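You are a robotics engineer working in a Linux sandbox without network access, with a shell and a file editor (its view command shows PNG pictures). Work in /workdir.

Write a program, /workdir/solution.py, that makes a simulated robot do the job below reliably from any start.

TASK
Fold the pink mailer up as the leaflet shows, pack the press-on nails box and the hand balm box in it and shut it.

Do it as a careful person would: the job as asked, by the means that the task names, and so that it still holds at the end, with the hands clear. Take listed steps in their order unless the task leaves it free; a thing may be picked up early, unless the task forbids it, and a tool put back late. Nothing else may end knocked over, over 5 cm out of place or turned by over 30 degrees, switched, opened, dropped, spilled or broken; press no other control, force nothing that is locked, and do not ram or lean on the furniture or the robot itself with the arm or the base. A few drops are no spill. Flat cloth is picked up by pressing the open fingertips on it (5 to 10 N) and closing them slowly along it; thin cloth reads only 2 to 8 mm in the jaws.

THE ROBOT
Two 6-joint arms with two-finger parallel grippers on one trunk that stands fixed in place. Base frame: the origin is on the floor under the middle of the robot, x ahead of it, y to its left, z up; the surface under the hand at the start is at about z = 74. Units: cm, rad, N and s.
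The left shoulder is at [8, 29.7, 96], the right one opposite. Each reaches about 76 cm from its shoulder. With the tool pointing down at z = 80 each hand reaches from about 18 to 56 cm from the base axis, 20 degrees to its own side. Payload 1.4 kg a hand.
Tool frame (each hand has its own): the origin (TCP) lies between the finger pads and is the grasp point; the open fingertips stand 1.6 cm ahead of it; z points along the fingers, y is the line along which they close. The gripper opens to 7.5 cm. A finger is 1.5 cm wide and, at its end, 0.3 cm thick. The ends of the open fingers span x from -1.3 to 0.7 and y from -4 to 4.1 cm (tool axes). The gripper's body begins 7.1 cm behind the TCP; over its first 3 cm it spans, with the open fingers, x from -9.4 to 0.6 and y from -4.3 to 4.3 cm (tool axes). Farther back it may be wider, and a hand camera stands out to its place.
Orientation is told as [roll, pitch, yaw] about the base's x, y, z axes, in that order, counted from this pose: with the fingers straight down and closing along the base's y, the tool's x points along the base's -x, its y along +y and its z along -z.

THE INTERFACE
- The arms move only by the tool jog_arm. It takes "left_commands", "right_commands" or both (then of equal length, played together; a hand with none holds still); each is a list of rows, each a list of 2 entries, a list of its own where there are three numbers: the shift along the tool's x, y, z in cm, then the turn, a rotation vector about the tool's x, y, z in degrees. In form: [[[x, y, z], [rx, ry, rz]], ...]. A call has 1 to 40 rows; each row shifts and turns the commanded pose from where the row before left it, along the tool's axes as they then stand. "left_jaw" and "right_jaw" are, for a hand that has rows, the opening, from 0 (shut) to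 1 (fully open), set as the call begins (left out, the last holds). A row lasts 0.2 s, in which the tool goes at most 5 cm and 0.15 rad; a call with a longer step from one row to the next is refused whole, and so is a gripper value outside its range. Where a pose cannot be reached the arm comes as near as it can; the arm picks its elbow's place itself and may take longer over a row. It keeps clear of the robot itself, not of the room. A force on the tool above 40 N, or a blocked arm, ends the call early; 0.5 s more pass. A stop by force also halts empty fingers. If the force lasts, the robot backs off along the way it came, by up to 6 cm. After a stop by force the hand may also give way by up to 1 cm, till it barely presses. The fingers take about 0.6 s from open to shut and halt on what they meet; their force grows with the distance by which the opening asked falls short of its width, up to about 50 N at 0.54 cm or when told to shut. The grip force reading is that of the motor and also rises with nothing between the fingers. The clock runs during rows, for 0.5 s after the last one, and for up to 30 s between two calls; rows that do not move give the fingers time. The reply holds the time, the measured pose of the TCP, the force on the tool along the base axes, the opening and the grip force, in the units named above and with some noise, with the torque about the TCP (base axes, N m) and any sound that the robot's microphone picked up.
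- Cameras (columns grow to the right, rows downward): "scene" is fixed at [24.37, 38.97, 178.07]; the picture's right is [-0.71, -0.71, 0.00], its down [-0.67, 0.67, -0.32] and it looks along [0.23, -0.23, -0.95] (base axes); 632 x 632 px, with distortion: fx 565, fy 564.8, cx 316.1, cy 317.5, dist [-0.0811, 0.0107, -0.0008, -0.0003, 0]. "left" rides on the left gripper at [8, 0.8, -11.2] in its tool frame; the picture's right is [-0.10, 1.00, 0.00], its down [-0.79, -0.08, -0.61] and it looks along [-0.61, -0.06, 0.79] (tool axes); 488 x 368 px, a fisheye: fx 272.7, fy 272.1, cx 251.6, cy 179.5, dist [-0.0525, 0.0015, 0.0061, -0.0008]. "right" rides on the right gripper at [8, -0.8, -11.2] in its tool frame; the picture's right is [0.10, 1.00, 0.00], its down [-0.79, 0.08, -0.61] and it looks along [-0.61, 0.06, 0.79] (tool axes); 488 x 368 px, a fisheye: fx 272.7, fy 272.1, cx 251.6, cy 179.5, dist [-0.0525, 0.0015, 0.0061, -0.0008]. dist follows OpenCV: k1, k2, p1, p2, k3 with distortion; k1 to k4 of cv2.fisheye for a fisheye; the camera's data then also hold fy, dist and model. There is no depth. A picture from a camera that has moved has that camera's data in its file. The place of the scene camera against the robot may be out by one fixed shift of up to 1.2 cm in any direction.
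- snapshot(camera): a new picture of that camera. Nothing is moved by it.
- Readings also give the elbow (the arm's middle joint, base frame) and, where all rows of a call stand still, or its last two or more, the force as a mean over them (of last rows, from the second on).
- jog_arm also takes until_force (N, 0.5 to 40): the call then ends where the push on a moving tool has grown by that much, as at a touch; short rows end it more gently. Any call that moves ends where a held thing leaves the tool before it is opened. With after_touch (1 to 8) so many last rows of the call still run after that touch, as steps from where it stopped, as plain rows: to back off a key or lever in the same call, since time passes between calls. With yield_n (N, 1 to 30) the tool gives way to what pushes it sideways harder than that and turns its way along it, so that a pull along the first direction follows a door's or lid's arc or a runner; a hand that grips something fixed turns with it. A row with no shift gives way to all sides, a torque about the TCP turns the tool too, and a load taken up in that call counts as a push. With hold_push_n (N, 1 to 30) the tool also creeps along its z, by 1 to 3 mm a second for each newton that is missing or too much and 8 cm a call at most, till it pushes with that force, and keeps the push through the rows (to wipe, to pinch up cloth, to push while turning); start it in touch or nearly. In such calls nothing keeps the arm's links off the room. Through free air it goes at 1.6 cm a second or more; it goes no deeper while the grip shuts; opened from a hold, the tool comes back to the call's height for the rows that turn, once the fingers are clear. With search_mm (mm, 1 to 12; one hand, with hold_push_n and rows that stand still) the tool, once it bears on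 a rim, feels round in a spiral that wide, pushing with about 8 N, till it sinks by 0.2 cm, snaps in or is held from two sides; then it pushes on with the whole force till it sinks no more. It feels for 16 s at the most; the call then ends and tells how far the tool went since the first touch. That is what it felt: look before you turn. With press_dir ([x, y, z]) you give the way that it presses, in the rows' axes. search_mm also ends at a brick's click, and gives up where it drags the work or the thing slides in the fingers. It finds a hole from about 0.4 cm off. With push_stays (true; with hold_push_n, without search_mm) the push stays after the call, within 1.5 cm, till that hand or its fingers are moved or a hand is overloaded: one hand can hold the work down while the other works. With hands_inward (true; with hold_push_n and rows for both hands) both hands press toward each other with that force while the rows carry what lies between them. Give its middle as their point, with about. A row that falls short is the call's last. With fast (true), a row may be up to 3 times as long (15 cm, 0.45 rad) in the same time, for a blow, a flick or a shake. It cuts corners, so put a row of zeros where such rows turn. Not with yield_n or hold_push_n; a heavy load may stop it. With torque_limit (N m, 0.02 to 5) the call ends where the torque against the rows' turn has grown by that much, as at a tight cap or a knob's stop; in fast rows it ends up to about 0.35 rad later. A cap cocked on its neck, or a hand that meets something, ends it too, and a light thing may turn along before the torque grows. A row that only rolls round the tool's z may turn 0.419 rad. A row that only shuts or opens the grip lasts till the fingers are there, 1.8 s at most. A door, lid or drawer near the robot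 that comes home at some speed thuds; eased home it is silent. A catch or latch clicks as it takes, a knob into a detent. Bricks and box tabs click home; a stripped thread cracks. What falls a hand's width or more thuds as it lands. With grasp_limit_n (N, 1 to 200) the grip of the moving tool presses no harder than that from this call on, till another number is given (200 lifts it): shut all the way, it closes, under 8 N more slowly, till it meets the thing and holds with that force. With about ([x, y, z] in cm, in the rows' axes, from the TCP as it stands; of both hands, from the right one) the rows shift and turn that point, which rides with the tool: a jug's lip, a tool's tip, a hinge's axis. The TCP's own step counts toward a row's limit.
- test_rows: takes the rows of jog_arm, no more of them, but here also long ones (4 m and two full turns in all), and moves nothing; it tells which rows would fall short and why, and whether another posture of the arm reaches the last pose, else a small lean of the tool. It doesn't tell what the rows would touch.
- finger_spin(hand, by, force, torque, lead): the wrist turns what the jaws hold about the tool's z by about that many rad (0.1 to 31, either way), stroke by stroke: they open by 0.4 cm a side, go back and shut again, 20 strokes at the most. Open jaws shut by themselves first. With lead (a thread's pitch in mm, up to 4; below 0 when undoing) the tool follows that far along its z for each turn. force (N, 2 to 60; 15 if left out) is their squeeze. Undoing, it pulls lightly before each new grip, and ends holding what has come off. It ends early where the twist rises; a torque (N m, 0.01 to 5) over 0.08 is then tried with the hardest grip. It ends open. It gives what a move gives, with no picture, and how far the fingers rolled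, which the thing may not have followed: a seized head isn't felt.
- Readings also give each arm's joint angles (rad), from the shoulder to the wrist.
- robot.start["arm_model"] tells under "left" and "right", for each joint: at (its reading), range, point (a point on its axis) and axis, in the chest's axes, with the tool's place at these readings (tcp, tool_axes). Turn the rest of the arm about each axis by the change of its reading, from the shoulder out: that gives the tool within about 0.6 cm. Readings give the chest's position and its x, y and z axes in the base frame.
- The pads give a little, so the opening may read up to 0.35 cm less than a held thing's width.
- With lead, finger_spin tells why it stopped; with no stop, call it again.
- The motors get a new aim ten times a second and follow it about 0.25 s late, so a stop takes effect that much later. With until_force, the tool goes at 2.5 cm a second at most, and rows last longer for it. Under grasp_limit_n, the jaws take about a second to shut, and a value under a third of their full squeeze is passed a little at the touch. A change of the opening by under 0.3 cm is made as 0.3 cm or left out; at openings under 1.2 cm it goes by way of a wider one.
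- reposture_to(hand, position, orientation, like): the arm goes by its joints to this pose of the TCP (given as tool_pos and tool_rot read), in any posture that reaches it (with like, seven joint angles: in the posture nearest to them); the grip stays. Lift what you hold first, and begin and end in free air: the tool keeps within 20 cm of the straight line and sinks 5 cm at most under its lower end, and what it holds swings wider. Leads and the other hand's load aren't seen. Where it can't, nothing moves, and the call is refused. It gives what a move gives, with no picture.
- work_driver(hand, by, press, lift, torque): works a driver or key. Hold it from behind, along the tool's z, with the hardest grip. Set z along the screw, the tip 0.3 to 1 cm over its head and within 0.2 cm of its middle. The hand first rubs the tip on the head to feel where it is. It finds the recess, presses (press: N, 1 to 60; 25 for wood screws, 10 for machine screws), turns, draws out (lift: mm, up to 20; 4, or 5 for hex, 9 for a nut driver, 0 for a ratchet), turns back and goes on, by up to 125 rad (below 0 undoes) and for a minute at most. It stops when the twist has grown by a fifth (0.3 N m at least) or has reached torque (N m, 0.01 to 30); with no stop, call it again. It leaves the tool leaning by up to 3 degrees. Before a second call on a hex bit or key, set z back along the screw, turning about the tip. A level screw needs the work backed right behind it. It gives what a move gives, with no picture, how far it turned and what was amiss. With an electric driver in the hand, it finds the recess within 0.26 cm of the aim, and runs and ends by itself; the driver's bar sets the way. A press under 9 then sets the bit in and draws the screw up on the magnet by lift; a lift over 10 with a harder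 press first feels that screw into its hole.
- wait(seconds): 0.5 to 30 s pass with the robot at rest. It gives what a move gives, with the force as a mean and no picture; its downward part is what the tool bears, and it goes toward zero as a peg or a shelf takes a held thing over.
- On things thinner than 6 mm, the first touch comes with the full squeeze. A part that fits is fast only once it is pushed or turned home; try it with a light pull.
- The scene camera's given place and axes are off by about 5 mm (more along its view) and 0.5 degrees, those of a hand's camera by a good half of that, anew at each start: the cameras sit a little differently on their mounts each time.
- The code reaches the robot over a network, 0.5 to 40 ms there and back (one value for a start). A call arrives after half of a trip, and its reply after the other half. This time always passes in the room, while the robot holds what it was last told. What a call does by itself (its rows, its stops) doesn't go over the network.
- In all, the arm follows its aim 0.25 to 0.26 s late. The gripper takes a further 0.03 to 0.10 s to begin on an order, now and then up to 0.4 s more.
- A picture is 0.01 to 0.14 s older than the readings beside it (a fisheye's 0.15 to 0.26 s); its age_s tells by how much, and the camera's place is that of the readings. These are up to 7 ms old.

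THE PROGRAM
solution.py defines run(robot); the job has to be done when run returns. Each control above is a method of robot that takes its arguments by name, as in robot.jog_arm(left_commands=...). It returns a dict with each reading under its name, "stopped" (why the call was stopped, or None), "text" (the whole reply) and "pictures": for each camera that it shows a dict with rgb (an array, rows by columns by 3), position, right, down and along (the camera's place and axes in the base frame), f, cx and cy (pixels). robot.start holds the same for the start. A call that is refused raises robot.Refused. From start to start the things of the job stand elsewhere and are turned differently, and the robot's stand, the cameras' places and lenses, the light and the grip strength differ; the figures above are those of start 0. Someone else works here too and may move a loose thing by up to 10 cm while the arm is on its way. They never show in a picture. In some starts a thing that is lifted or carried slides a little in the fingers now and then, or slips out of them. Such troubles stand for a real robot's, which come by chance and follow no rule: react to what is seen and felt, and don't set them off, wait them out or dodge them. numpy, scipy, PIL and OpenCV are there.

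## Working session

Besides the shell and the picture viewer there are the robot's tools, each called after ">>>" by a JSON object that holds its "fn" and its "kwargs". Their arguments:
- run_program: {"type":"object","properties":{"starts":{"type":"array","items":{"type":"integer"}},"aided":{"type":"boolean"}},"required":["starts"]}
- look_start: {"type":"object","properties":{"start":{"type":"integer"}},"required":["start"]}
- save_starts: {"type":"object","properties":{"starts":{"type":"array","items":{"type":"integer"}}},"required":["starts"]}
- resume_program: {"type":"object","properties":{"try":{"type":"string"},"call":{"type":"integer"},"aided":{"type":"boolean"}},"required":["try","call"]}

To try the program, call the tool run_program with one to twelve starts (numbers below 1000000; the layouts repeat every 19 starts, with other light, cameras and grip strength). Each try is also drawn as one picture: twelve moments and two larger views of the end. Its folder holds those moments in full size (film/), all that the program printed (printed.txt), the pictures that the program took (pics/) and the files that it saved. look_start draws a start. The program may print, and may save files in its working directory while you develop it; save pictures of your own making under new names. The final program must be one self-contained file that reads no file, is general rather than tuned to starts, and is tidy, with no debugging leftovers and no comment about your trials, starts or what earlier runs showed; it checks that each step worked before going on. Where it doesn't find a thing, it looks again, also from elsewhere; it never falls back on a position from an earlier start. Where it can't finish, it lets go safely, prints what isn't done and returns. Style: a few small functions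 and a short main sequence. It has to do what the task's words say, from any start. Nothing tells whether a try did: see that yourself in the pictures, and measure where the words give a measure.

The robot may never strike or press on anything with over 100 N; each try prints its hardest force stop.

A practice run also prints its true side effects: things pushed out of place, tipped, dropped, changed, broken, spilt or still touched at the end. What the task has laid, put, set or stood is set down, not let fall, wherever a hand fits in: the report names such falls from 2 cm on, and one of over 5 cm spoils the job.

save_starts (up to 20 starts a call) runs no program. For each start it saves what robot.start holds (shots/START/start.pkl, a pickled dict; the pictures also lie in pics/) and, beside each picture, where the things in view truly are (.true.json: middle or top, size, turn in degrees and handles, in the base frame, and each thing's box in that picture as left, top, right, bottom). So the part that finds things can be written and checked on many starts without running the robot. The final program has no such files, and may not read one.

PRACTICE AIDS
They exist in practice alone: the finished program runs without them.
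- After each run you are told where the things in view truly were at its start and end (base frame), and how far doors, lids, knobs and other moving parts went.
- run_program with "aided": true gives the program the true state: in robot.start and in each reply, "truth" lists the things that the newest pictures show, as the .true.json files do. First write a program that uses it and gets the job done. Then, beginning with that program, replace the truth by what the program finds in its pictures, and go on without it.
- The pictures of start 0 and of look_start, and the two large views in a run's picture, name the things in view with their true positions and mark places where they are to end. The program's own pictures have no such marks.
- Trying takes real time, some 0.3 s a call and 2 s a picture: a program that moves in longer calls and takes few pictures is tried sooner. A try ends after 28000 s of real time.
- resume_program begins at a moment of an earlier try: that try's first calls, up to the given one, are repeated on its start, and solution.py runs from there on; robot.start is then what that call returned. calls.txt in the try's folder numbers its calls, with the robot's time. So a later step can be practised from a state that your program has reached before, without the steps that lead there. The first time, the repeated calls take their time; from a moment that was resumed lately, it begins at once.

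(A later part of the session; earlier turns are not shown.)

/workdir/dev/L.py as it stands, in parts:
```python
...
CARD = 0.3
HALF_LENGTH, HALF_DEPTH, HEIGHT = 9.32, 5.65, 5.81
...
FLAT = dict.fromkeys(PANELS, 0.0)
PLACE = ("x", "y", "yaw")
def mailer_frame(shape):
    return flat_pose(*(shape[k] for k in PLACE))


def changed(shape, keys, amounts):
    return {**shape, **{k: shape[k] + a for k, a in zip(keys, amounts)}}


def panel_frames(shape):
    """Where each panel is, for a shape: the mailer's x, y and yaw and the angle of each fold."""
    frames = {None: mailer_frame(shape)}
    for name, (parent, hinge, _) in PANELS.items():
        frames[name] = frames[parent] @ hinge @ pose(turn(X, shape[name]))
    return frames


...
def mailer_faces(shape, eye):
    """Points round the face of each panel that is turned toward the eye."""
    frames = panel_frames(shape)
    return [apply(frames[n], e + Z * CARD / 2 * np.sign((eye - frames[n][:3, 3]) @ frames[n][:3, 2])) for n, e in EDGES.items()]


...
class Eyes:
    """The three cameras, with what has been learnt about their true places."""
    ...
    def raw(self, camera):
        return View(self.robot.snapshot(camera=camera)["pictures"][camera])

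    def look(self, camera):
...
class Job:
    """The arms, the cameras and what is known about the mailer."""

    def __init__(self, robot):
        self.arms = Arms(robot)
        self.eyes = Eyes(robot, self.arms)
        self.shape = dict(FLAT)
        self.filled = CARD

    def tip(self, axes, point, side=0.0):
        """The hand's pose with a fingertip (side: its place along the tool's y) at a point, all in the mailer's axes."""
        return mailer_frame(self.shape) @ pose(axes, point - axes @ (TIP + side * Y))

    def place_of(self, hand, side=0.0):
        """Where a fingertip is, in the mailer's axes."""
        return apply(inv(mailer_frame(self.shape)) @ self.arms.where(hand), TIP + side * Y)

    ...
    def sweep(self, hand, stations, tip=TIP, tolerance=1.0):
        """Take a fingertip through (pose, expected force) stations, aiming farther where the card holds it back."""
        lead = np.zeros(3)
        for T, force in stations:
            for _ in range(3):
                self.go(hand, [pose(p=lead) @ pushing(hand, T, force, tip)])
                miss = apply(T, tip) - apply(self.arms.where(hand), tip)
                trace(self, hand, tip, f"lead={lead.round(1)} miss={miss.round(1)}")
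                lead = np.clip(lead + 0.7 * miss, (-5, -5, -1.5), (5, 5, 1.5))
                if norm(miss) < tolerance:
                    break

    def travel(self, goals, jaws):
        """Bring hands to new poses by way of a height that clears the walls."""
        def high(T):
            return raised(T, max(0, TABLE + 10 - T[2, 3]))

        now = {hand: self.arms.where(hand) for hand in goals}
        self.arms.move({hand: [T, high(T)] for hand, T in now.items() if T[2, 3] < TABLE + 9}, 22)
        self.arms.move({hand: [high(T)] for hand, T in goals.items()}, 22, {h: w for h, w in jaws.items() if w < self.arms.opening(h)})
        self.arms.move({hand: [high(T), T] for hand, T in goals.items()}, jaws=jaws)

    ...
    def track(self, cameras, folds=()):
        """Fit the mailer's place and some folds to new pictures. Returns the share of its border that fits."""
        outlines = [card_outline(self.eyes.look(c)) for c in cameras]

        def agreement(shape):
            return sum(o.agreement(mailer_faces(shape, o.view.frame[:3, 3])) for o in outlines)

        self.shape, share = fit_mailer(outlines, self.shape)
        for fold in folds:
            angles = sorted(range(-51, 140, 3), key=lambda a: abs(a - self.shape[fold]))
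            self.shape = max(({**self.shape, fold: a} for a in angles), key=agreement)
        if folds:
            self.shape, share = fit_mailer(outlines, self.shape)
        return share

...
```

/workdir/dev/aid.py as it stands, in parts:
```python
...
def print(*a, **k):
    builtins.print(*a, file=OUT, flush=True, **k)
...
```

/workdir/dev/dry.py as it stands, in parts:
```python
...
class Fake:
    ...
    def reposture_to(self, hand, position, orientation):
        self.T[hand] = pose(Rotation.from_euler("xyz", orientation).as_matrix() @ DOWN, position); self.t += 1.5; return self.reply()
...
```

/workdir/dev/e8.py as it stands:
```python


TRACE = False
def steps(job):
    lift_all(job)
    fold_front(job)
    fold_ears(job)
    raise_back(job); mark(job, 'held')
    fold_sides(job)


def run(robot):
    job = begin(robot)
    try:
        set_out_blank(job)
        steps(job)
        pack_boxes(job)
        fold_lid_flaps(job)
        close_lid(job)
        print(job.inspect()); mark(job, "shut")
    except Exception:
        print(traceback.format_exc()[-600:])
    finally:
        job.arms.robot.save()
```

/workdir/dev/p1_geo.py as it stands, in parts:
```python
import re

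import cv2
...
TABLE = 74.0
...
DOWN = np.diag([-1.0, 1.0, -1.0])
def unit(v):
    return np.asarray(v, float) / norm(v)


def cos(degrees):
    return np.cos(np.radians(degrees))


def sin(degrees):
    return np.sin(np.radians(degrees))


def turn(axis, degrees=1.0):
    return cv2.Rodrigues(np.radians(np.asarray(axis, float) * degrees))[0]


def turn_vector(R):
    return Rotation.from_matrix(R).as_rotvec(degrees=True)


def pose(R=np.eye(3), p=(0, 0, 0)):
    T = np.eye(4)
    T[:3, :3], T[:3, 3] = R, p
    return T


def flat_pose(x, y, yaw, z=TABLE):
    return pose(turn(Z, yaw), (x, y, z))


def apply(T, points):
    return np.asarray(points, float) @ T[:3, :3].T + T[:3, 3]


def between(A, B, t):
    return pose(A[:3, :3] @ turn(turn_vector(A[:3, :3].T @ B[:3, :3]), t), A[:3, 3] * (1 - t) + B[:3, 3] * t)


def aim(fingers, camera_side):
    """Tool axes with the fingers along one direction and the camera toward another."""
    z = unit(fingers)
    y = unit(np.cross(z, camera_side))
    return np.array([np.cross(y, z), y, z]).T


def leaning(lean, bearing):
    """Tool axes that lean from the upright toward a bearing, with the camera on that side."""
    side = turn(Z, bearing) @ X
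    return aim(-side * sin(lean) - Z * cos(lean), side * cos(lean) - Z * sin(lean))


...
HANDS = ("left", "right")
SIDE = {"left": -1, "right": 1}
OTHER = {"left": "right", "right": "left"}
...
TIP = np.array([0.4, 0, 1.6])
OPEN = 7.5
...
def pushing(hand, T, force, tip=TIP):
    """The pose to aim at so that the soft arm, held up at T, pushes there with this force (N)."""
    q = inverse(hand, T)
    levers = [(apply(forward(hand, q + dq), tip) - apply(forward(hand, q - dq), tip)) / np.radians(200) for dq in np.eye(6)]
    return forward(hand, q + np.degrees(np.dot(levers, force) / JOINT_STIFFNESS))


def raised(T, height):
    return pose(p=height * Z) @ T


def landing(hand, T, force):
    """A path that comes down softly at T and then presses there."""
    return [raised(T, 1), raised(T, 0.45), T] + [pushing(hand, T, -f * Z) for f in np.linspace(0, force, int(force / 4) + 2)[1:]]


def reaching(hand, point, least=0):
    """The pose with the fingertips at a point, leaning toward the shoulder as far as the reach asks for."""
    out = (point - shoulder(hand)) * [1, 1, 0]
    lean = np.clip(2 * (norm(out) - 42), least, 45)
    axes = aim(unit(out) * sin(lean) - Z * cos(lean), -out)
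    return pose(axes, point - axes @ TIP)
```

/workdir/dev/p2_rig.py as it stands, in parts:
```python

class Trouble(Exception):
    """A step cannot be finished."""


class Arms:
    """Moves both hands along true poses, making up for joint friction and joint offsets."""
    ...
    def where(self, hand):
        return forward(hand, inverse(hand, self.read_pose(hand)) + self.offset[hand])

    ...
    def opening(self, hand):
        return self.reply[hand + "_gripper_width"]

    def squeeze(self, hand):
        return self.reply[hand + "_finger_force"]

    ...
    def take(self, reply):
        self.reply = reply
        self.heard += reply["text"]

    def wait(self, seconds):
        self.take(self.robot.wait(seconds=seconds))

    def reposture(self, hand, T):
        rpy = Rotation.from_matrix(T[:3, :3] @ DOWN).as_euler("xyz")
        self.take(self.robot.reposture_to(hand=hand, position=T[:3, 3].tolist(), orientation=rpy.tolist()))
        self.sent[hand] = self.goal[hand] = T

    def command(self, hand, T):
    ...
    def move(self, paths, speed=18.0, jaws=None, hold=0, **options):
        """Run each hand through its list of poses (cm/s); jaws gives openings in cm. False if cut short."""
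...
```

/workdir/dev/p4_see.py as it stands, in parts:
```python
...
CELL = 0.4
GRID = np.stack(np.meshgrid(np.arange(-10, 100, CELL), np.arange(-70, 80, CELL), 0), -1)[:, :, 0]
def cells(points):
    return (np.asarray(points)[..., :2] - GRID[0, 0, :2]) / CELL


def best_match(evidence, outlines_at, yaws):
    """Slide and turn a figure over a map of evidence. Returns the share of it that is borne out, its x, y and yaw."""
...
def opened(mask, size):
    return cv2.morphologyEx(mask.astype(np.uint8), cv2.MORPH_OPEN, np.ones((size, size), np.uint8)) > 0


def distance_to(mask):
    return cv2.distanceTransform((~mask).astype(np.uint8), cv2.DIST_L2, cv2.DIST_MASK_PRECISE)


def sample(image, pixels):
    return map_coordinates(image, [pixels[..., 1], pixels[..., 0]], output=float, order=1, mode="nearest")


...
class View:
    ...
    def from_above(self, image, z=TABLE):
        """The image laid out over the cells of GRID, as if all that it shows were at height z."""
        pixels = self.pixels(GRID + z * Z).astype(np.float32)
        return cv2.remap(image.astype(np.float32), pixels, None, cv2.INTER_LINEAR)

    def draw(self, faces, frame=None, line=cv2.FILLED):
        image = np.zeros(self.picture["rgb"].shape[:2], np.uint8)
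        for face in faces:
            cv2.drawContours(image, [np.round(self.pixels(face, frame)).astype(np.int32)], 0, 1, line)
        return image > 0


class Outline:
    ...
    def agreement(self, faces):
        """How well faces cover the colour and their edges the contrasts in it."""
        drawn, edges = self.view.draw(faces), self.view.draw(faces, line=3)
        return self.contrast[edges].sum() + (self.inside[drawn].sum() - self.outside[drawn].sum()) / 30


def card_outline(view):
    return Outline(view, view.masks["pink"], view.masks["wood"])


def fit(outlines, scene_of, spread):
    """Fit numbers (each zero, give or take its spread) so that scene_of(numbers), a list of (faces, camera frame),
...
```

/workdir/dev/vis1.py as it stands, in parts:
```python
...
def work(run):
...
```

```bash
cd /workdir/dev; mkdir -p old/v60 && cp p*.py aid.py e8.py old/v60/
cat > p6_job.py <<'E'


# ---------------------------------------------------------------- the job

CAMERAS = ("scene", "left", "right")


class Trouble(Exception):
    """A step cannot be finished."""


def insist(problem, tries, step, *arguments):
    """Repeat a step until it reports that it has worked."""
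    if not any(step(*arguments) for _ in range(tries)):
        raise Trouble(problem)


def fit_mailer(outlines, shape):
    """Refine the mailer's place. Returns its shape and the share of its border that fits."""
    def scene_of(numbers):
        trial = changed(shape, PLACE + ("back",), numbers)
        return [(mailer_faces(trial, o.view.frame[:3, 3]), o.view.frame) for o in outlines]

    numbers, misses = fit(outlines, scene_of, [1, 1, 4] + [3] * (shape["back"] > 0))
    return changed(shape, PLACE, numbers), (misses < 3).sum() / max(len(misses), 60)


def search_mailer(view, shape, turns):
    """Search a whole view for the mailer, turned by up to so many degrees. Returns its shape and how well it matches."""
    def outlines_at(yaw):
        faces = mailer_faces({**shape, "yaw": yaw}, eye)
        return [eye + (face - eye) * (TABLE - eye[2]) / (face[:, 2:] - eye[2]) - middle for face in faces]

    eye, middle = view.frame[:3, 3], mailer_frame(shape)[:3, 3]
    evidence = view.from_above(view.masks["pink"] * 1.0 - view.masks["wood"])
    score, *place = best_match(evidence, outlines_at, shape["yaw"] + np.arange(-turns, turns, 4))
    return {**shape, **dict(zip(PLACE, place))}, score


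class Job:
    """The arms, the cameras and what is known about the mailer."""

    def __init__(self, robot):
        self.arms = Arms(robot)
        self.eyes = Eyes(robot, self.arms)
        self.shape = dict(FLAT, x=0, y=0, yaw=-90)
        self.spot = None
        self.filled = CARD

    def tip(self, axes, point, side=0.0):
        """The hand's pose with a fingertip (side: its place along the tool's y) at a point, all in the mailer's axes."""
        return mailer_frame(self.shape) @ pose(axes, point - axes @ (TIP + side * Y))

    def place_of(self, hand, side=0.0):
        """Where a fingertip is, in the mailer's axes."""
        return apply(inv(mailer_frame(self.shape)) @ self.arms.where(hand), TIP + side * Y)

    def push(self, hand, T, force):
        return pushing(hand, T, turn(Z, self.shape["yaw"]) @ force)

    def go(self, hand, path, jaw=None, **options):
        return self.arms.move({hand: path}, jaws={} if jaw is None else {hand: jaw}, **options)

    def holds_card(self, hand):
        return 0.12 < self.arms.opening(hand) < 1.15

    def pinch(self, hand):
        self.go(hand, [], 0, hold=3, grasp_limit_n=200)
        return self.holds_card(hand)

    def release(self, hand, opening):
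        self.go(hand, [self.arms.where(hand)])
        self.go(hand, [], opening, hold=1)

    def sweep(self, hand, stations, tip=TIP, tolerance=1.0):
        """Take a fingertip through (pose, expected force) stations, aiming farther where the card holds it back."""
        lead = np.zeros(3)
        for T, force in stations:
            for _ in range(3):
                self.go(hand, [pose(p=lead) @ pushing(hand, T, force, tip)], speed=12 if apply(T, tip)[2] > TABLE + 1.3 else 3)
                miss = apply(T, tip) - apply(self.arms.where(hand), tip)
                lead = np.clip(lead + 0.7 * miss, (-5, -5, -1.5), (5, 5, 1.5))
                if norm(miss) < tolerance:
                    break

    def travel(self, goals, jaws):
        """Bring hands to new poses by way of a height that clears the walls."""
        def high(T):
            return raised(T, max(0, TABLE + 10 - T[2, 3]))

        now = {hand: self.arms.where(hand) for hand in goals}
        closing = {hand: width for hand, width in jaws.items() if width < self.arms.opening(hand)}
        self.arms.move({hand: [T, high(T)] for hand, T in now.items() if T[2, 3] < TABLE + 9}, 22)
        self.arms.move({hand: [high(T)] for hand, T in goals.items()}, 22, closing)
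        self.arms.move({hand: [high(T), T] for hand, T in goals.items()}, jaws=jaws)

    def lookout(self, hand, farther=0):
        s = SIDE[hand]
        return self.tip(leaning(32, 90 - 125 * s), ((17 + farther) * s, -5.5, 11))

    def track(self, cameras, folds=()):
        """Fit the mailer's place and some folds to new pictures. Returns the share of its border that fits."""
        def agreement(shape):
            return sum(o.agreement(mailer_faces(shape, o.view.frame[:3, 3])) for o in outlines)

        outlines = [card_outline(self.eyes.look(camera)) for camera in cameras]
        fits = [fit_mailer(outlines, self.shape)]
        if fits[0][1] < 0.65 and cameras[0] == "scene":
            fits.append(fit_mailer(outlines, search_mailer(outlines[0].view, self.shape, 40)[0]))
        self.shape, share = max(fits, key=lambda found: found[1])
        for fold in folds:
            angles = sorted(range(-51, 94 if fold == "lid" else 121, 3), key=lambda a: abs(a - self.shape[fold]))
            self.shape = max(({**self.shape, fold: a} for a in angles), key=agreement)
        if folds:
            self.shape, share = fit_mailer(outlines, self.shape)
        return share

    def watch(self, hand, *folds):
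        self.travel({hand: self.lookout(hand, 6)}, {hand: OPEN})
        self.track(["scene", hand], folds)

    def inspect(self, *folds):
        self.travel({hand: self.lookout(hand) for hand in HANDS}, dict.fromkeys(HANDS, OPEN))
        self.track(CAMERAS, folds)


# ---------------------------------------------------------------- setting out

def clear_view(job):
    for hand, s in SIDE.items():
        job.arms.reposture(hand, pose(turn(Z, -45 * s) @ DOWN, (22, -50 * s, 100)))


def find_blank(job):
    """Look for the flat blank with the scene camera and, failing that, with each hand's."""
    for camera in CAMERAS * 2:
        if camera in HANDS:
            job.go(camera, [pose(leaning(10, 180), (30, -18 * SIDE[camera], 102))], OPEN, hold=2)
        view = job.eyes.look(camera)
        shape, score = search_mailer(view, job.shape, 180)
        if score > 0.45:
            job.shape = fit_mailer([card_outline(view)], shape)[0]
            return
        clear_view(job)
    raise Trouble("the mailer was not found")


def work_spot(job):
    """The place for the blank that suits the arms best and leaves room round it, also for the hands."""
    def cost(spot):
        least_room = sample(room, cells(apply(flat_pose(*spot), points))).min()
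        return norm((np.array(spot) - (37, 11, -87)) * (6, 1, 1)) + 30 * max(0, 1.6 - least_room)

    view = job.eyes.look("scene")
    blank = distance_to(view.draw(mailer_faces(job.shape, 200 * Z))) < 6
    taken = opened(view.from_above(~view.masks["wood"] & ~blank) > 0.5, 4) & (GRID[..., 0] > 25)
    room = distance_to(taken) * CELL
    hands = [(-31, 0, 0), (-31, 8, 0), (25, -2, 0), (25, 2, 0), (17.5, 9, 0), (17.5, 12, 0)]
    points = np.vstack(mailer_faces(dict(FLAT, x=0, y=0, yaw=0), 200 * Z) + [hands])
    return min(((x, y, yaw) for x in range(35, 38) for y in range(4, 30) for yaw in range(-93, -80, 3)), key=cost)


def drag_blank(job):
    """Slide the blank toward the work spot under a pressed fingertip of each hand."""
    paths, places = {}, [between(mailer_frame(job.shape), flat_pose(*job.spot), t) for t in np.linspace(0, 1, 12)]
    for hand, point in (("left", (-5, 9, CARD)), ("right", (16, 1, CARD))):
        way = [reaching(hand, apply(place, point)) for place in places]
        pull = (way[-1] - way[0])[:3, 3]
        pressed = [pushing(hand, T, pull * min(4, k + 1) / max(norm(pull), 1) - 7 * Z) for k, T in enumerate(way)]
        paths[hand] = [raised(way[0], 4)] + landing(hand, way[0], 7) + pressed + [pressed[-1], way[-1], raised(way[-1], 7)]
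    job.arms.move({hand: path[:1] for hand, path in paths.items()}, jaws=dict.fromkeys(HANDS, 0))
    job.arms.move(paths)


def settle_blank(job, tolerance):
    for _ in range(6):
        if norm((np.array([job.shape[key] for key in PLACE]) - job.spot) * (1, 0.5, 0.3)) < tolerance:
            return
        drag_blank(job)
        find_blank(job)


def calibrate(job):
    """Look at the flat blank from the kinds of pose in which the hands will work. True if it was seen well."""
    settle_blank(job, 1)
    middle = flat_pose(np.clip(job.shape["x"], 32, 38), job.shape["y"], -90)
    flips = {hand: np.array([s, 1, 1]) for hand, s in SIDE.items()}
    views = {hand: [] for hand in HANDS}
    for fingers, camera, point in (((-0.5, 0.1, -1), (1, -0.4, 0), (9, -3, 10)),
                                   ((-0.6, 0.1, -1), (0, -1, 0), (12, 5, 9)),
                                   ((-0.1, 0.35, -1), (0, -1, 0), (11, 1, 10))):
        paths = {hand: [middle @ pose(aim(f * fingers, f * camera), f * point)] for hand, f in flips.items()}
        job.arms.move(paths, speed=24, jaws=dict.fromkeys(HANDS, OPEN), hold=1)
        for hand in HANDS:
            views[hand].append(job.eyes.raw(hand))
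    if job.eyes.calibrate(views, job.shape):
        return True
    clear_view(job)
    find_blank(job)
    return False


def set_out_blank(job):
    clear_view(job)
    find_blank(job)
    job.spot = work_spot(job)
    insist("the hands' cameras could not make out the mailer", 3, calibrate, job)
E
cat > p7_fold.py <<'E'


# ---------------------------------------------------------------- folding

FREE_EDGES = {"front": ((-2.9, -11.4, 0), -X),
              **{f"{side} {panel}": ((s * x, y, 0), -Y) for side, s in SIDE.items()
                 for panel, x, y in (("inner", 21.4, 0), ("outer", 21.4, 0), ("back ear", 14.15, 8.2))}}


class Crease:
    """Poses of an open hand that straddles a crease, given by where its outer fingertip is."""

    def __init__(self, job, panel, lean, back, opening):
        point, camera = FREE_EDGES[panel]
        self.panel, self.lean, self.back, self.opening = panel, lean, back, opening
        self.frame = panel_frames({**job.shape, panel: 0})[panel]
        inward = inv(self.frame) @ mailer_frame(job.shape)
        self.camera = X * np.sign(inward[0, :3] @ camera)
        self.along, self.length, _ = apply(inward, point)
        self.finger = TIP - self.camera[0] * opening / 2 * Y

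    def at(self, angle, radius):
        lean = np.interp(angle, (10, 80), np.broadcast_to(self.lean, 2))
        axes = turn(X, -self.back) @ aim(-Z * cos(lean) - self.camera * sin(lean), self.camera)
        return self.frame @ pose(axes, turn(X, angle) @ [self.along, radius, -CARD / 2] - axes @ self.finger)

    def way(self, angle):
        return self.frame[:3, :3] @ turn(X, angle) @ Z

    def swung(self, T, angle):
        return self.frame @ pose(turn(X, angle)) @ inv(self.frame) @ T


def nip_edge(job, panel):
    """Pinch a flat panel between its edge and the card behind its crease and tip it up, so that a gap stays under its edge."""
    def room(choice):
        crease = Crease(job, panel, choice[1], 1.3, OPEN)
        return min(8, job.arms.room(choice[0], *(crease.swung(crease.at(0, crease.length), a) for a in (0, 42))))

    across = FREE_EDGES[panel][0][0]
    hand, lean = max([(h, lean) for h in HANDS[::-1 if across > 0 else 1] for lean in (10, 18, 26)], key=room)
    crease, other = Crease(job, panel, lean, 1.3, OPEN), OTHER[hand]
    aside = job.lookout(other, 0 if SIDE[hand] * across > -5 else 16)
    job.travel({hand: raised(crease.at(0, crease.length + 0.4), 2.5), other: aside}, {hand: OPEN})
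    job.arms.wait(0.5)
    if job.track([hand]) > 0.5:
        crease = Crease(job, panel, lean, 1.3, OPEN)
        start = crease.at(0, crease.length + 0.4)
        job.go(hand, [raised(start, 2.5)] * 2 + landing(hand, start, 16))
        job.go(hand, [pushing(hand, crease.swung(start, a), -16 * Z, crease.finger * [1, -min(a / 8, 0.8), 1])
                      for a in (0.3, 0.6, 0.9, 1.2, 5, 11, 18, 25, 32, 39, 39.5, 40)], 0, grasp_limit_n=7.9)
        held = job.arms.opening(hand) > (3 if job.arms.squeeze(hand) > 1 else crease.length - 0.5)
        job.go(hand, [crease.swung(start, 38)] * 2 + [raised(crease.swung(start, 25), 4)], OPEN, grasp_limit_n=200)
        if held:
            job.shape[panel] = 14
            return True
    job.inspect()
    settle_blank(job, 3.5)
    return False


def lift_edge(job, panel):
    insist(f"the {panel} panel would not lift", 10, nip_edge, job, panel)


def pin(job, hand, axes, point, force, jaw=OPEN):
    pinned = job.tip(axes, point)
    job.travel({hand: raised(pinned, 2)}, {hand: jaw})
    job.go(hand, landing(hand, pinned, force))


def fold_over(job, hand, crease, force, limit):
    """Slip a finger under a lifted panel, press the panel over to an angle and let it spring back."""
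    length, first, rest = crease.length, max(0, job.shape[crease.panel] - 30), 0.62 * limit - 10
    bite = 0.8 + 0.13 * length
    job.travel({hand: crease.at(first + 80 / length, length + 1.1)}, {hand: crease.opening})
    job.go(hand, [crease.at(first + rise / length, length + beyond)
                  for rise, beyond in ((33, 0.9), (17, 0.8), (17, 0.1), (22, -bite / 3), (33, -2 * bite / 3))])
    angles = [a for a in (15, *np.linspace(35, limit, limit // 26), limit) if a > first + 10]
    job.sweep(hand, [(crease.at(a, length - bite), force * crease.way(np.clip(a - 10, 70, 150))) for a in angles], crease.finger)
    job.arms.wait(3.5)
    job.shape[crease.panel] = rest
    job.go(hand, [crease.at(a, length - bite) for a in np.linspace(limit, 0.65 * rest, 6)] + [crease.at(0.65 * rest, length + 2)])


def stands(job, panel):
    """Whether a panel that was folded over has sprung back to upright. If it still lies flat, its edge is lifted anew."""
    job.inspect(panel)
    if job.shape[panel] < 13:
        lift_edge(job, panel)
    return job.shape[panel] > 77


def fold_front(job):
    pin(job, "right", leaning(37, 0), (7.7, 5, CARD), 19)
    fold_over(job, "left", Crease(job, "front", 30, 8, OPEN), 4.5, 160)
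    job.shape.update({side + " front ear": -35 for side in HANDS})
    return stands(job, "front")


def fold_back_ear(job, hand):
    if hand == "left":
        pin(job, "right", leaning(28, -30), (5.5, 7, CARD), 9)
    else:
        pin(job, "left", leaning(12, -100), (-6, 15, CARD), 9)
    fold_over(job, hand, Crease(job, hand + " back ear", 15, 35, 4), 1, 173)
    return stands(job, hand + " back ear")


def hold_front(job, hand, along, press):
    """Pinch the standing front wall and bear down on it."""
    job.travel({hand: job.tip(leaning(32, 90 - 90 * SIDE[hand]), (along * SIDE[hand], -HALF_DEPTH, 3.5))}, {hand: 3.5})
    if job.pinch(hand):
        job.go(hand, [pushing(hand, job.arms.where(hand), -press * Z)])
    return job.holds_card(hand)


def swing_flap(job, hand, panel, heights, lean, first, force):
    """Turn an upright flap right round with one finger and pinch it to its wall, so that it springs back to square.
    Returns the width of that pinch."""
    def at(angle, gap=4.5):
        radius = np.interp(abs(angle), (20, 90, 120, 177), (3.85, 3.15, 2.6, 2))
        point = np.interp(angle, (50, 120), heights) * np.sign(frame[2, 0]), radius * cos(angle), radius * sin(angle) - gap / 2
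        axes = leaning(lean, job.shape["yaw"] + 90 - 90 * SIDE[hand] + np.interp(angle, (70, 130), (twist, 3)))
        return pose(axes, apply(frame, point) - axes @ TIP)

    def station(angle):
        give = 0.35 * force * cos(angle - 10) * frame[:3, 2]
        return pose(p=give) @ at(angle), force * frame[:3, :3] @ turn(X, angle - 20) @ Z

    frame, twist, away = panel_frames({**job.shape, panel: 0})[panel], 6, pose(p=-(3 + 3.5 * cos(lean)) * Z)
    while twist < 24 and job.arms.room(hand, at(first) @ away, at(20), at(70) @ away) < 8:
        twist += 2
    job.travel({hand: at(first) @ away}, {hand: 4.5})
    job.go(hand, [at(first)])
    job.sweep(hand, [station(angle) for angle in range(124, first + 70, -25)[::-1]], tolerance=0.8)
    job.go(hand, [at(177, 0)], 0, hold=2)
    job.arms.wait(3.5)
    width = job.arms.opening(hand)
    job.go(hand, [at(angle) for angle in (120, 105, 90, 70)] + [at(70) @ away], 4.5)
    return width


def swung_in(job, panel, width):
    """Whether a flap is folded: two layers were pinched or, where the pinch was too shallow to tell, it looks square."""
    if 0.4 < width < 1.15:
        job.shape[panel] = 99
        job.inspect()
        return True
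    job.inspect(panel)
    return 0.27 < width < 1.15 and job.shape[panel] > 85


def fold_front_ear(job, hand):
    panel, other = hand + " front ear", OTHER[hand]
    width = swing_flap(job, hand, panel, (3.35, 3.35), 32, -95, 1) if hold_front(job, other, 6.2, 3) else 0
    job.release(other, 3)
    return swung_in(job, panel, width)


def swing_held(job, hand, panel, angle, push=0, press=0):
    """Turn a panel that a hand holds to an angle, pushing along the way and pressing down (N)."""
    hinge, start = panel_frames(job.shape)[panel], job.arms.where(hand)
    path = [hinge @ pose(turn(X, a)) @ inv(hinge) @ start for a in np.linspace(0, angle - job.shape[panel], 12)]
    job.go(hand, [pushing(hand, T, push * unit(np.cross(hinge[:3, 0], (T - hinge)[:3, 3])) - press * Z) for T in path[1:]])
    job.shape[panel] = angle


def raise_back(job):
    """Turn the back wall up by its left ear, as far as one grip allows. True if it is upright; the ear is then still held."""
    ear = panel_frames({**job.shape, "left back ear": 92})["left back ear"]
    grip = pose(leaning(-8, job.shape["yaw"] - 90), apply(ear, (3.6, 3.4, 0)))
    job.travel({"left": raised(grip, 6.5)}, {"left": 4})
    pin(job, "right", leaning(30, 0), (4.3, 0, CARD), 14, 0)
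    job.go("left", [grip])
    if job.pinch("left"):
        swing_held(job, "left", "back", min(job.shape["back"] + 65, 87), push=2.5)
        if job.shape["back"] > 77:
            job.watch("right", "back")
        if job.shape["back"] > 77:
            swing_held(job, "left", "back", 88, press=4)
            return True
        job.arms.wait(3)
    if job.holds_card("left"):
        swing_held(job, "left", "back", 0.63 * job.shape["back"] - 10)
    job.release("left", 2.5)
    job.go("left", [job.arms.where("left") @ pose(p=-6 * Z)])
    job.inspect("back")
    return False


def hold_side(job, hand):
    """Take the mailer over by pinching one side, which keeps the back wall up and the mailer from turning."""
    job.watch(hand, "back")
    if job.shape["back"] < 78:
        job.release("left", 3.5)
        job.inspect("back")
        insist("the back wall would not stand", 6, raise_back, job)
    grip = job.tip(leaning(33, -90), (8.6 * SIDE[hand], 0.1, 0.9))
    job.travel({hand: raised(grip, 6.5)}, {hand: 4.5})
    job.go(hand, [raised(grip, 1), grip], speed=10)
    job.release(OTHER[hand] if job.pinch(hand) else hand, 3.5)
    return job.holds_card(hand)


def carry(job, hand, x, y):
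    """Slide the mailer, held by one side, to a place square to the robot. True if it is there and still held."""
    if not job.holds_card(hand):
        insist(f"the mailer's {hand} side could not be held", 3, hold_side, job, hand)
    job.watch(OTHER[hand])
    start = job.arms.where(hand)
    end = flat_pose(x, y, -88) @ inv(mailer_frame(job.shape)) @ start
    job.go(hand, [start, raised(start, 0.4), raised(end, 0.4), raised(end, -0.4)], speed=10)
    job.go(hand, [pushing(hand, job.arms.where(hand), -6 * Z)])
    job.shape.update(x=x, y=y, yaw=-88)
    job.watch(OTHER[hand])
    return job.holds_card(hand) and norm((job.shape["x"] - x, job.shape["y"] - y)) < 2


def roll_side(job, hand):
    """Push a side flap upright, roll the hand about its outer fingertip so that the inner one breaks the rim's crease,
    and pinch the doubled wall flat near its foot. True if it is between the fingers."""
    def at(out, up, roll, lean=33):
        return job.tip(turn(Y, s * roll) @ leaning(lean, -90), (s * (HALF_LENGTH + out), -0.4, up), -s * gap / 2)

    def press_on(T, push, press):
        job.arms.move({hand: [job.push(hand, T, (-s * push, 0, -press))], other: [job.push(other, held, (s * push, 0, -6))]}, 10)

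    s, gap, other = SIDE[hand], 3.3, OTHER[hand]
    held = job.arms.where(other)
    job.travel({hand: at(14, 4, 45, 10)}, {hand: gap})
    job.go(hand, [at(7, 5.3, 50, 20), at(2, 5.4, 50)], speed=10)
    for roll, push, press in ((50, 3.5, 1), (35, 4, 3), (18, 3.5, 4.5), (0, 2.5, 5.5)):
        press_on(at(0, 5 + roll / 150, roll), push, press)
    if job.place_of(hand)[2] < 6.2:
        press_on(at(0.4, 2.8, 0), 0, 3)
        job.arms.wait(3)
        for _ in range(4):
            job.go(hand, [pushing(hand, job.tip(leaning(24, -90), (s * (HALF_LENGTH - 1), -1.2, 1.4)), -2 * Z)], gap)
            if job.pinch(hand) and job.arms.opening(hand) > 0.65:
                return True
            if job.arms.opening(hand) < 1:
                break
    job.release(hand, gap)
    job.go(hand, [raised(job.arms.where(hand), 7 - job.place_of(hand)[2]), at(7, 6, 50, 20), at(14, 4, 45, 10)])
    return False


def seat_tabs(job, hand):
    """Ease the pinch on a doubled wall and draw it down. True once its tabs have clicked into their slots."""
    job.arms.heard = ""
    start = job.arms.where(hand)
    for grip in (7.9, 6, 7.9, 10, 4.5):
        job.go(hand, [job.arms.where(hand)], 0, hold=1, grasp_limit_n=grip)
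        for press in (9, 13, 17, 21):
            job.go(hand, [pushing(hand, start, -press * Z)], speed=8)
            if "click" in job.arms.heard:
                job.go(hand, [job.arms.where(hand)], 0, grasp_limit_n=200)
                return True
        job.release(hand, 2)
        job.go(hand, [start])
        job.pinch(hand)
    return False


def fold_side(job, hand, y):
    outer, other = hand + " outer", OTHER[hand]
    insist("the mailer could not be moved", 4, carry, job, other, 38.5, y)
    if job.shape[outer] < 25:
        fold_over(job, hand, Crease(job, outer, (10, 28), 35, 4), 1, 94)
        job.watch(hand, outer)
    if job.shape[outer] < 25 or not roll_side(job, hand):
        return False
    if not seat_tabs(job, hand):
        raise Trouble(f"the {hand} wall's tabs would not click home")
    job.shape.update({f"{hand} {panel}": 90 for panel in ("outer", "rim", "inner", "front ear", "back ear")}, front=90, back=89)
    job.release(other, 3.5)
    return True


def fold_mailer(job):
    set_out_blank(job)
    for panel in ("right inner", "right back ear", "left inner", "left back ear", "front"):
        lift_edge(job, panel)
    job.inspect()
    insist("the front wall would not stand", 4, fold_front, job)
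    for hand in HANDS:
        insist(f"the {hand} front ear would not fold in", 4, fold_front_ear, job, hand)
    for hand in HANDS:
        insist(f"the {hand} back ear would not fold in", 4, fold_back_ear, job, hand)
    insist("the back wall would not stand", 6, raise_back, job)
    for hand, y in (("left", job.shape["y"]), ("right", min(job.shape["y"] + 3, 23))):
        insist(f"the {hand} wall would not fold", 5, fold_side, job, hand, y)
    insist("the mailer could not be moved", 4, carry, job, "right", 34, 15)
    job.release("right", 3.5)
    job.inspect()
E
cat > p9_shut.py <<'E'


# ---------------------------------------------------------------- shutting

def fold_wing(job, hand):
    panel, other = hand + " wing", OTHER[hand]
    width = swing_flap(job, hand, panel, (1.5, 3), 56, -50, 3.5) if hold_front(job, other, 2.5, 12) else 0
    job.release(other, 3)
    return swung_in(job, panel, width)


def bend_tuck(job):
    """Take the tuck flap from the right and twist it over, leaning the lid back to spare the wrist."""
    def at(angle):
        axes = aim((-cos(22), -sin(22), 0), -Y)
        lid = np.interp(angle, (30, 102), (job.shape["lid"], -25))
        return panel_frames({**job.shape, "lid": lid, "tuck": angle})["tuck"] @ pose(axes, (5.2, 2.6, 0) - axes @ TIP)

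    away, bent = pose(p=-10 * Z), False
    if hold_front(job, "left", 2.5, 12):
        job.travel({"right": job.tip(leaning(56, 0), (17, 4, 11))}, {"right": 6})
        job.go("right", [at(0) @ away, at(0) @ away, at(0)])
        if job.pinch("right"):
            job.go("right", [at(angle) for angle in range(0, 103, 17)])
            job.arms.wait(3.5)
            bent = job.holds_card("right") and norm(turn_vector((inv(at(102)) @ job.arms.where("right"))[:3, :3])) < 15
            job.go("right", [at(angle) for angle in (80, 65, 50)])
            job.shape["tuck"] = 48
        held = job.arms.goal["right"]
        job.go("right", [held, held, held @ away], 3)
    job.release("left", 3)
    job.inspect()
    return bent


def close_lid(job):
    """Lower a forked hand over tuck and lid until the tuck is bent under, swing both down and press the lid home.
    True if it stays shut."""
    def fork(v, z, pitch, press=3, side=0.0):
        return pushing("left", job.tip(turn(X, pitch) @ leaning(15, 180), (0, v, z), side), -press * Z, TIP + side * Y)

    job.go("right", [job.lookout("right", 6)])
    job.go("left", [raised(job.arms.where("left"), 12), fork(6.5, 23, 0, 0), fork(6.5, 20.5, 0, 0)], 6)
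    job.go("left", [fork(6.5, 19.3, 0, 0), fork(2.2, 12.7, -10)], speed=6)
    job.go("left", [fork(1.6, 10.3, -20)], 5.2, speed=6)
    for station in ((0.5, 9.9, -11), (-0.2, 8.7, -2), (-0.9, 7.6, 11), (-1.9, 6.05, 25)):
        job.go("left", [fork(*station)], 4.4, speed=6)
    radius = norm(job.place_of("left", 2.2) - (0, HALF_DEPTH, 6))
    for lid, pitch, gap, press in ((76, 15, 5.2, 3), (80, 5, 6.2, 3), (91, -4, 6.2, 4), (91, -4, 6.2, 9)):
        job.go("left", [fork(HALF_DEPTH - radius * sin(lid), 6.1 + radius * cos(lid), pitch, press, gap / 2)], gap, speed=6)
    job.arms.wait(3.5)
    job.go("left", [job.arms.where("left"), raised(job.arms.where("left"), 10)], speed=6)
    job.arms.wait(3)
    job.shape.update(lid=90, tuck=90)
    job.inspect("lid")
    return job.shape["lid"] > 83


def shut_mailer(job):
    for hand in HANDS:
        insist(f"the {hand} wing would not fold in", 4, fold_wing, job, hand)
    insist("the tuck flap would not bend", 3, bend_tuck, job)
    insist("the lid would not stay shut", 4, close_lid, job)


# ---------------------------------------------------------------- main sequence

def let_go(job):
    """Open both hands and draw them back from whatever they touch."""
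    for hand in HANDS:
        job.release(hand, min(OPEN, job.arms.opening(hand) + 2.5))
        job.go(hand, [job.arms.where(hand) @ pose(p=-8 * Z)], speed=8)


def run(robot):
    job = Job(robot)
    to_do = {"folded": fold_mailer, "packed": pack_boxes, "shut": shut_mailer}
    try:
        for name, stage in list(to_do.items()):
            stage(job)
            del to_do[name]
        print("The mailer is folded, packed and shut.")
    except (Trouble, robot.Refused) as trouble:
        let_go(job)
        print(f"The mailer is not {', not '.join(to_do)}: {trouble}.")
E
python3 - <<'E'
s=open('p2_rig.py').read()
s=s.replace('''class Trouble(Exception):
    """A step cannot be finished."""


''','')
s=s.replace('''        self.take(self.robot.reposture_to(hand=hand, position=T[:3, 3].tolist(), orientation=rpy.tolist()))
        self.sent[hand] = self.goal[hand] = T
''','''        with suppress(self.robot.Refused):
            self.take(self.robot.reposture_to(hand=hand, position=T[:3, 3].tolist(), orientation=rpy.tolist()))
            self.sent[hand] = self.goal[hand] = T
''')
open('p2_rig.py','w').write(s)
s=open('p1_geo.py').read()
s=s.replace("import re\n",'"""Fold a die-cut mailer from its flat blank with two arms, pack two cartons in it and tuck its lid shut."""\nimport re\nfrom contextlib import suppress\n',1)
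open('p1_geo.py','w').write(s)
s=open('p4_see.py').read()
s=s.replace("self.outside[drawn].sum()) / 30","self.outside[drawn].sum()) / 10")
open('p4_see.py','w').write(s)
E
grep -h "track" ../runs/060*/out.txt ../runs/057*/out.txt | awk '{print $2}' | sort | head -5; ls roof*; cat roof.py | head -90
```

```text
0.45
0.45
0.51
0.54
0.54
roof.py
roof2.py
roof3.py
roof4.py
roof5.py
"""planar quasi-static model of closing: tray slide s, lid th, tuck T; hand = two tips"""
import numpy as np
R=np.radians
def sim(P, way, soft=False, n=500, T0=48, qmax=97, th0=-1., lq=14., stop=125, hold=0):
    N=len(P['mu']); o=np.ones(N); s=0*o; th=R(th0)*o; T=R(T0)*o
    rest=[th.copy(), T-R(7)]; qm=[R(lq)*o, R(qmax)*o]; fh=[0*o,-P['ff']*P['Mt']]; ft=[0*o,0*o]; fs=0*o; last=[None,None]; out=[]
    clr=np.full(N,np.nan); tilt=0*o; big=0*o; hv=hz=fv=0*o; off=np.zeros(N,bool); entry=np.full(N,np.nan)
    way=np.array(way,float)
    n0=n
    for j,(A,B) in enumerate(zip(way[:-1],way[1:])):
        n=n0[j] if np.ndim(n0) else n0
        for k in range(n+60):
            v,z,g,p,Fb,Fd=A+(B-A)*min(1,(k+1)/n)
            v=v+P['dv']+hv; z=z+P['dz']+hz; e=np.array([np.cos(R(p)),np.sin(R(p))])
            tips=[(v-g/2*e[0],z-g/2*e[1]),(v+g/2*e[0],z+g/2*e[1])]
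            H0=(5.65+s,5.96); H1=(H0[0]-11*np.sin(th),H0[1]+11*np.cos(th)); Qs=0*o; Qth=0*o; QT=0*o; Fz=0*o; rho=[]
            for i,((pv,pz),H,a,L) in enumerate(zip(tips,(H1,H0),(th+T,th),(5.1,11))):
                d=(-np.sin(a),np.cos(a)); nn=(np.cos(a),np.sin(a))
                r=(pv-H[0])*d[0]+(pz-H[1])*d[1]; pen=.15+.3*np.maximum(nn[0],0)*(i==0)-((pv-H[0])*nn[0]+(pz-H[1])*nn[1]); rho.append(r)
                if i==0: big=np.maximum(big,r*(pen>0)*np.isnan(entry))
                Fn=np.where((pen>0)&(r<L+.3)&(r>0),60*np.minimum(pen,.4),0)
                if last[i] is not None: ft[i]=np.clip(ft[i]+40*(r-last[i]),-P['mu2' if i else 'mu']*Fn,P['mu2' if i else 'mu']*Fn)
                last[i]=r; F=(-Fn*nn[0]+ft[i]*d[0],-Fn*nn[1]+ft[i]*d[1])
                Qs+=F[0]; Fz-=F[1]; Qth+=(pv-H0[0])*F[1]-(pz-H0[1])*F[0]
                if i==0: QT+=(pv-H1[0])*F[1]-(pz-H1[1])*F[0]
            clr=np.where(np.isnan(clr)&(tips[1][1]<H1[1]+.15),tips[1][0]-H1[0]-.15,clr); P['clr']=clr
            M=[]; Mo=Qth-5.96*Qs-5.65*Fz; tilt=tilt+np.maximum(abs(Mo)-5.8*(Fz+P['W']),0)*np.isnan(entry)/n
            for i,(q,My) in enumerate(((th,P['Ml']),(T,P['Mt']))):
                qm[i]=np.maximum(qm[i],q); Y=.45*qm[i]+R(5.5); rest[i]=np.clip(rest[i],q-Y,q+Y); M.append(My*(1-P['ff'])*(q-rest[i])/Y+fh[i])
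            ds=(Qs-fs)/400; dth=(Qth-M[0])/30000; dT=(QT-M[1]-300*np.maximum(T-R(stop),0))/5000
            s=s+ds; th=th+dth; T=T+dT; cap=P['mt']*(P['W']+hold+np.maximum(Fz,0)); fs=np.clip(fs+60*ds,-cap,cap)
            for i,(dq,My) in enumerate(((dth,P['Ml']),(dT,P['Mt']))): fh[i]=np.clip(fh[i]+300*dq,-P['ff']*My,P['ff']*My)
            if soft:
                hv=hv+(Fb-Qs-P['kv']*hv)/300; hz=hz+(Fz-Fd-4*hz)/300
            endv=H1[0]-5.1*np.sin(th+T)-s; endz=H1[1]+5.1*np.cos(th+T); entry=np.where(np.isnan(entry)&(endz<5.9),endv,entry)
        out.append((np.degrees(th),np.degrees(T),s,rho[0],rho[1]))
    return np.array(out), (big,tilt), entry
RUNS={
50:[(5.2,18.1,7.5,0,6,66,0),(3.8,16.9,7.5,0,12,78,0),(1.9,15.8,7.5,0,21,78,0),(-.8,13.5,7.5,0,35,78,0),(-2.4,11.2,7.5,0,45,78,0),(-2.3,9.9,7.5,0,48,84,0),(-.8,9.8,5.25,0,52,104,.9),(-1.3,9,5.25,0,61,96,1)],
51:[(5.5,18,7.5,0,6,66,0),(4,16.9,7.5,0,12,78,0),(2.1,15.7,7.5,0,23,78,0),(-.3,13.6,7.5,0,35,78,0),(-1.7,11.6,7.5,0,45,78,0),(-2.1,10.1,7.5,0,51,81,0),(-2.1,9.5,6.42,0,55,84,.3),(-1.3,9.5,4.68,0,58,101,.9)],
52:[(5.25,17.9,7.5,0,7,68,0),(3.75,16.8,7.5,0,13,77,0),(2.05,15.4,7.5,0,23,83,0),(.15,13.4,7.5,0,36,83,0),(-.7,13.2,5.2,0,36,80,.8),(-1.26,12.45,4.72,6,42,80,1),(-.94,11.72,4.02,12,48,82,2.1)],
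53:[(5.0,17.9,7.5,-1,6,66,0),(3.4,16.6,7.5,-3,12,77,0),(1,14.9,7.5,-7,25,78,0),(-1.72,11.28,7.5,-11,41,79,0),(-1.8,11.3,6.42,-12,43,82,0),(-2.1,11.3,5.74,-8,46,82,0),(-2.3,11.2,4.96,-4.5,49,80,0),(-1.9,11.1,4.16,-2,52,78,.9),(-2.7,9.5,4.16,8,63,74,.9),(-3.3,8,4.16,18,73,70,1)],
55:[(4.8,17.4,6,0,7,72,0),(1.1,13.8,6,0,24,102,0),(1.1,13.6,4.4,0,np.nan,0,0),(.3,12.2,4.4,0,29,116,.2),(.8,9.6,4.4,0,59,102,3.1),(1,9.2,4.4,0,63,97,3.4)]}
def cost(P,show=False):
    c=0
    for k,rows in RUNS.items():
        a=np.array(rows,float); way=np.c_[np.vstack([[a[0,0]+1.5,19.6,7.5,0],a[:,:4]]),np.zeros((len(a)+1,2))]
        o,_,_=sim(P,way,n=400); e=(o[:,:3]-a[:,4:,None])/np.array([2,3,.4])[:,None]; c=c+np.nansum(np.log1p(e**2).sum(1),0)
        if show: print(k); print(np.c_[o[:,:,0],a[:,4:]].round(1))
    return c
if __name__=="__main__":
    np.set_printoptions(suppress=True,linewidth=150); rng=np.random.default_rng(0)
    keys=['mu','mu2','mt','W','Ml','ff','dv','dz']; mean=np.array([.8,.9,.4,1.3,15,.17,0,0]); sd=np.array([.3,.3,.12,.5,3,.05,.3,.25]); C=np.diag(sd**2); m0=mean.copy()
    for it in range(7):
        X=rng.multivariate_normal(mean,C,500); X[:,:5]=abs(X[:,:5]); P=dict(zip(keys,X.T),Mt=14*np.ones(500)); c=cost(P)+(((X-m0)/sd)**2).sum(1)/2; b=np.argsort(c)[:40]; mean=X[b].mean(0); C=np.cov(X[b].T)*1.3; print(c[b[0]].round(1),dict(zip(keys,mean.round(2).tolist())),np.sqrt(np.diag(C)).round(2))
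    cost(dict(zip(keys,mean[:,None]),Mt=np.array([14.])),True)
```

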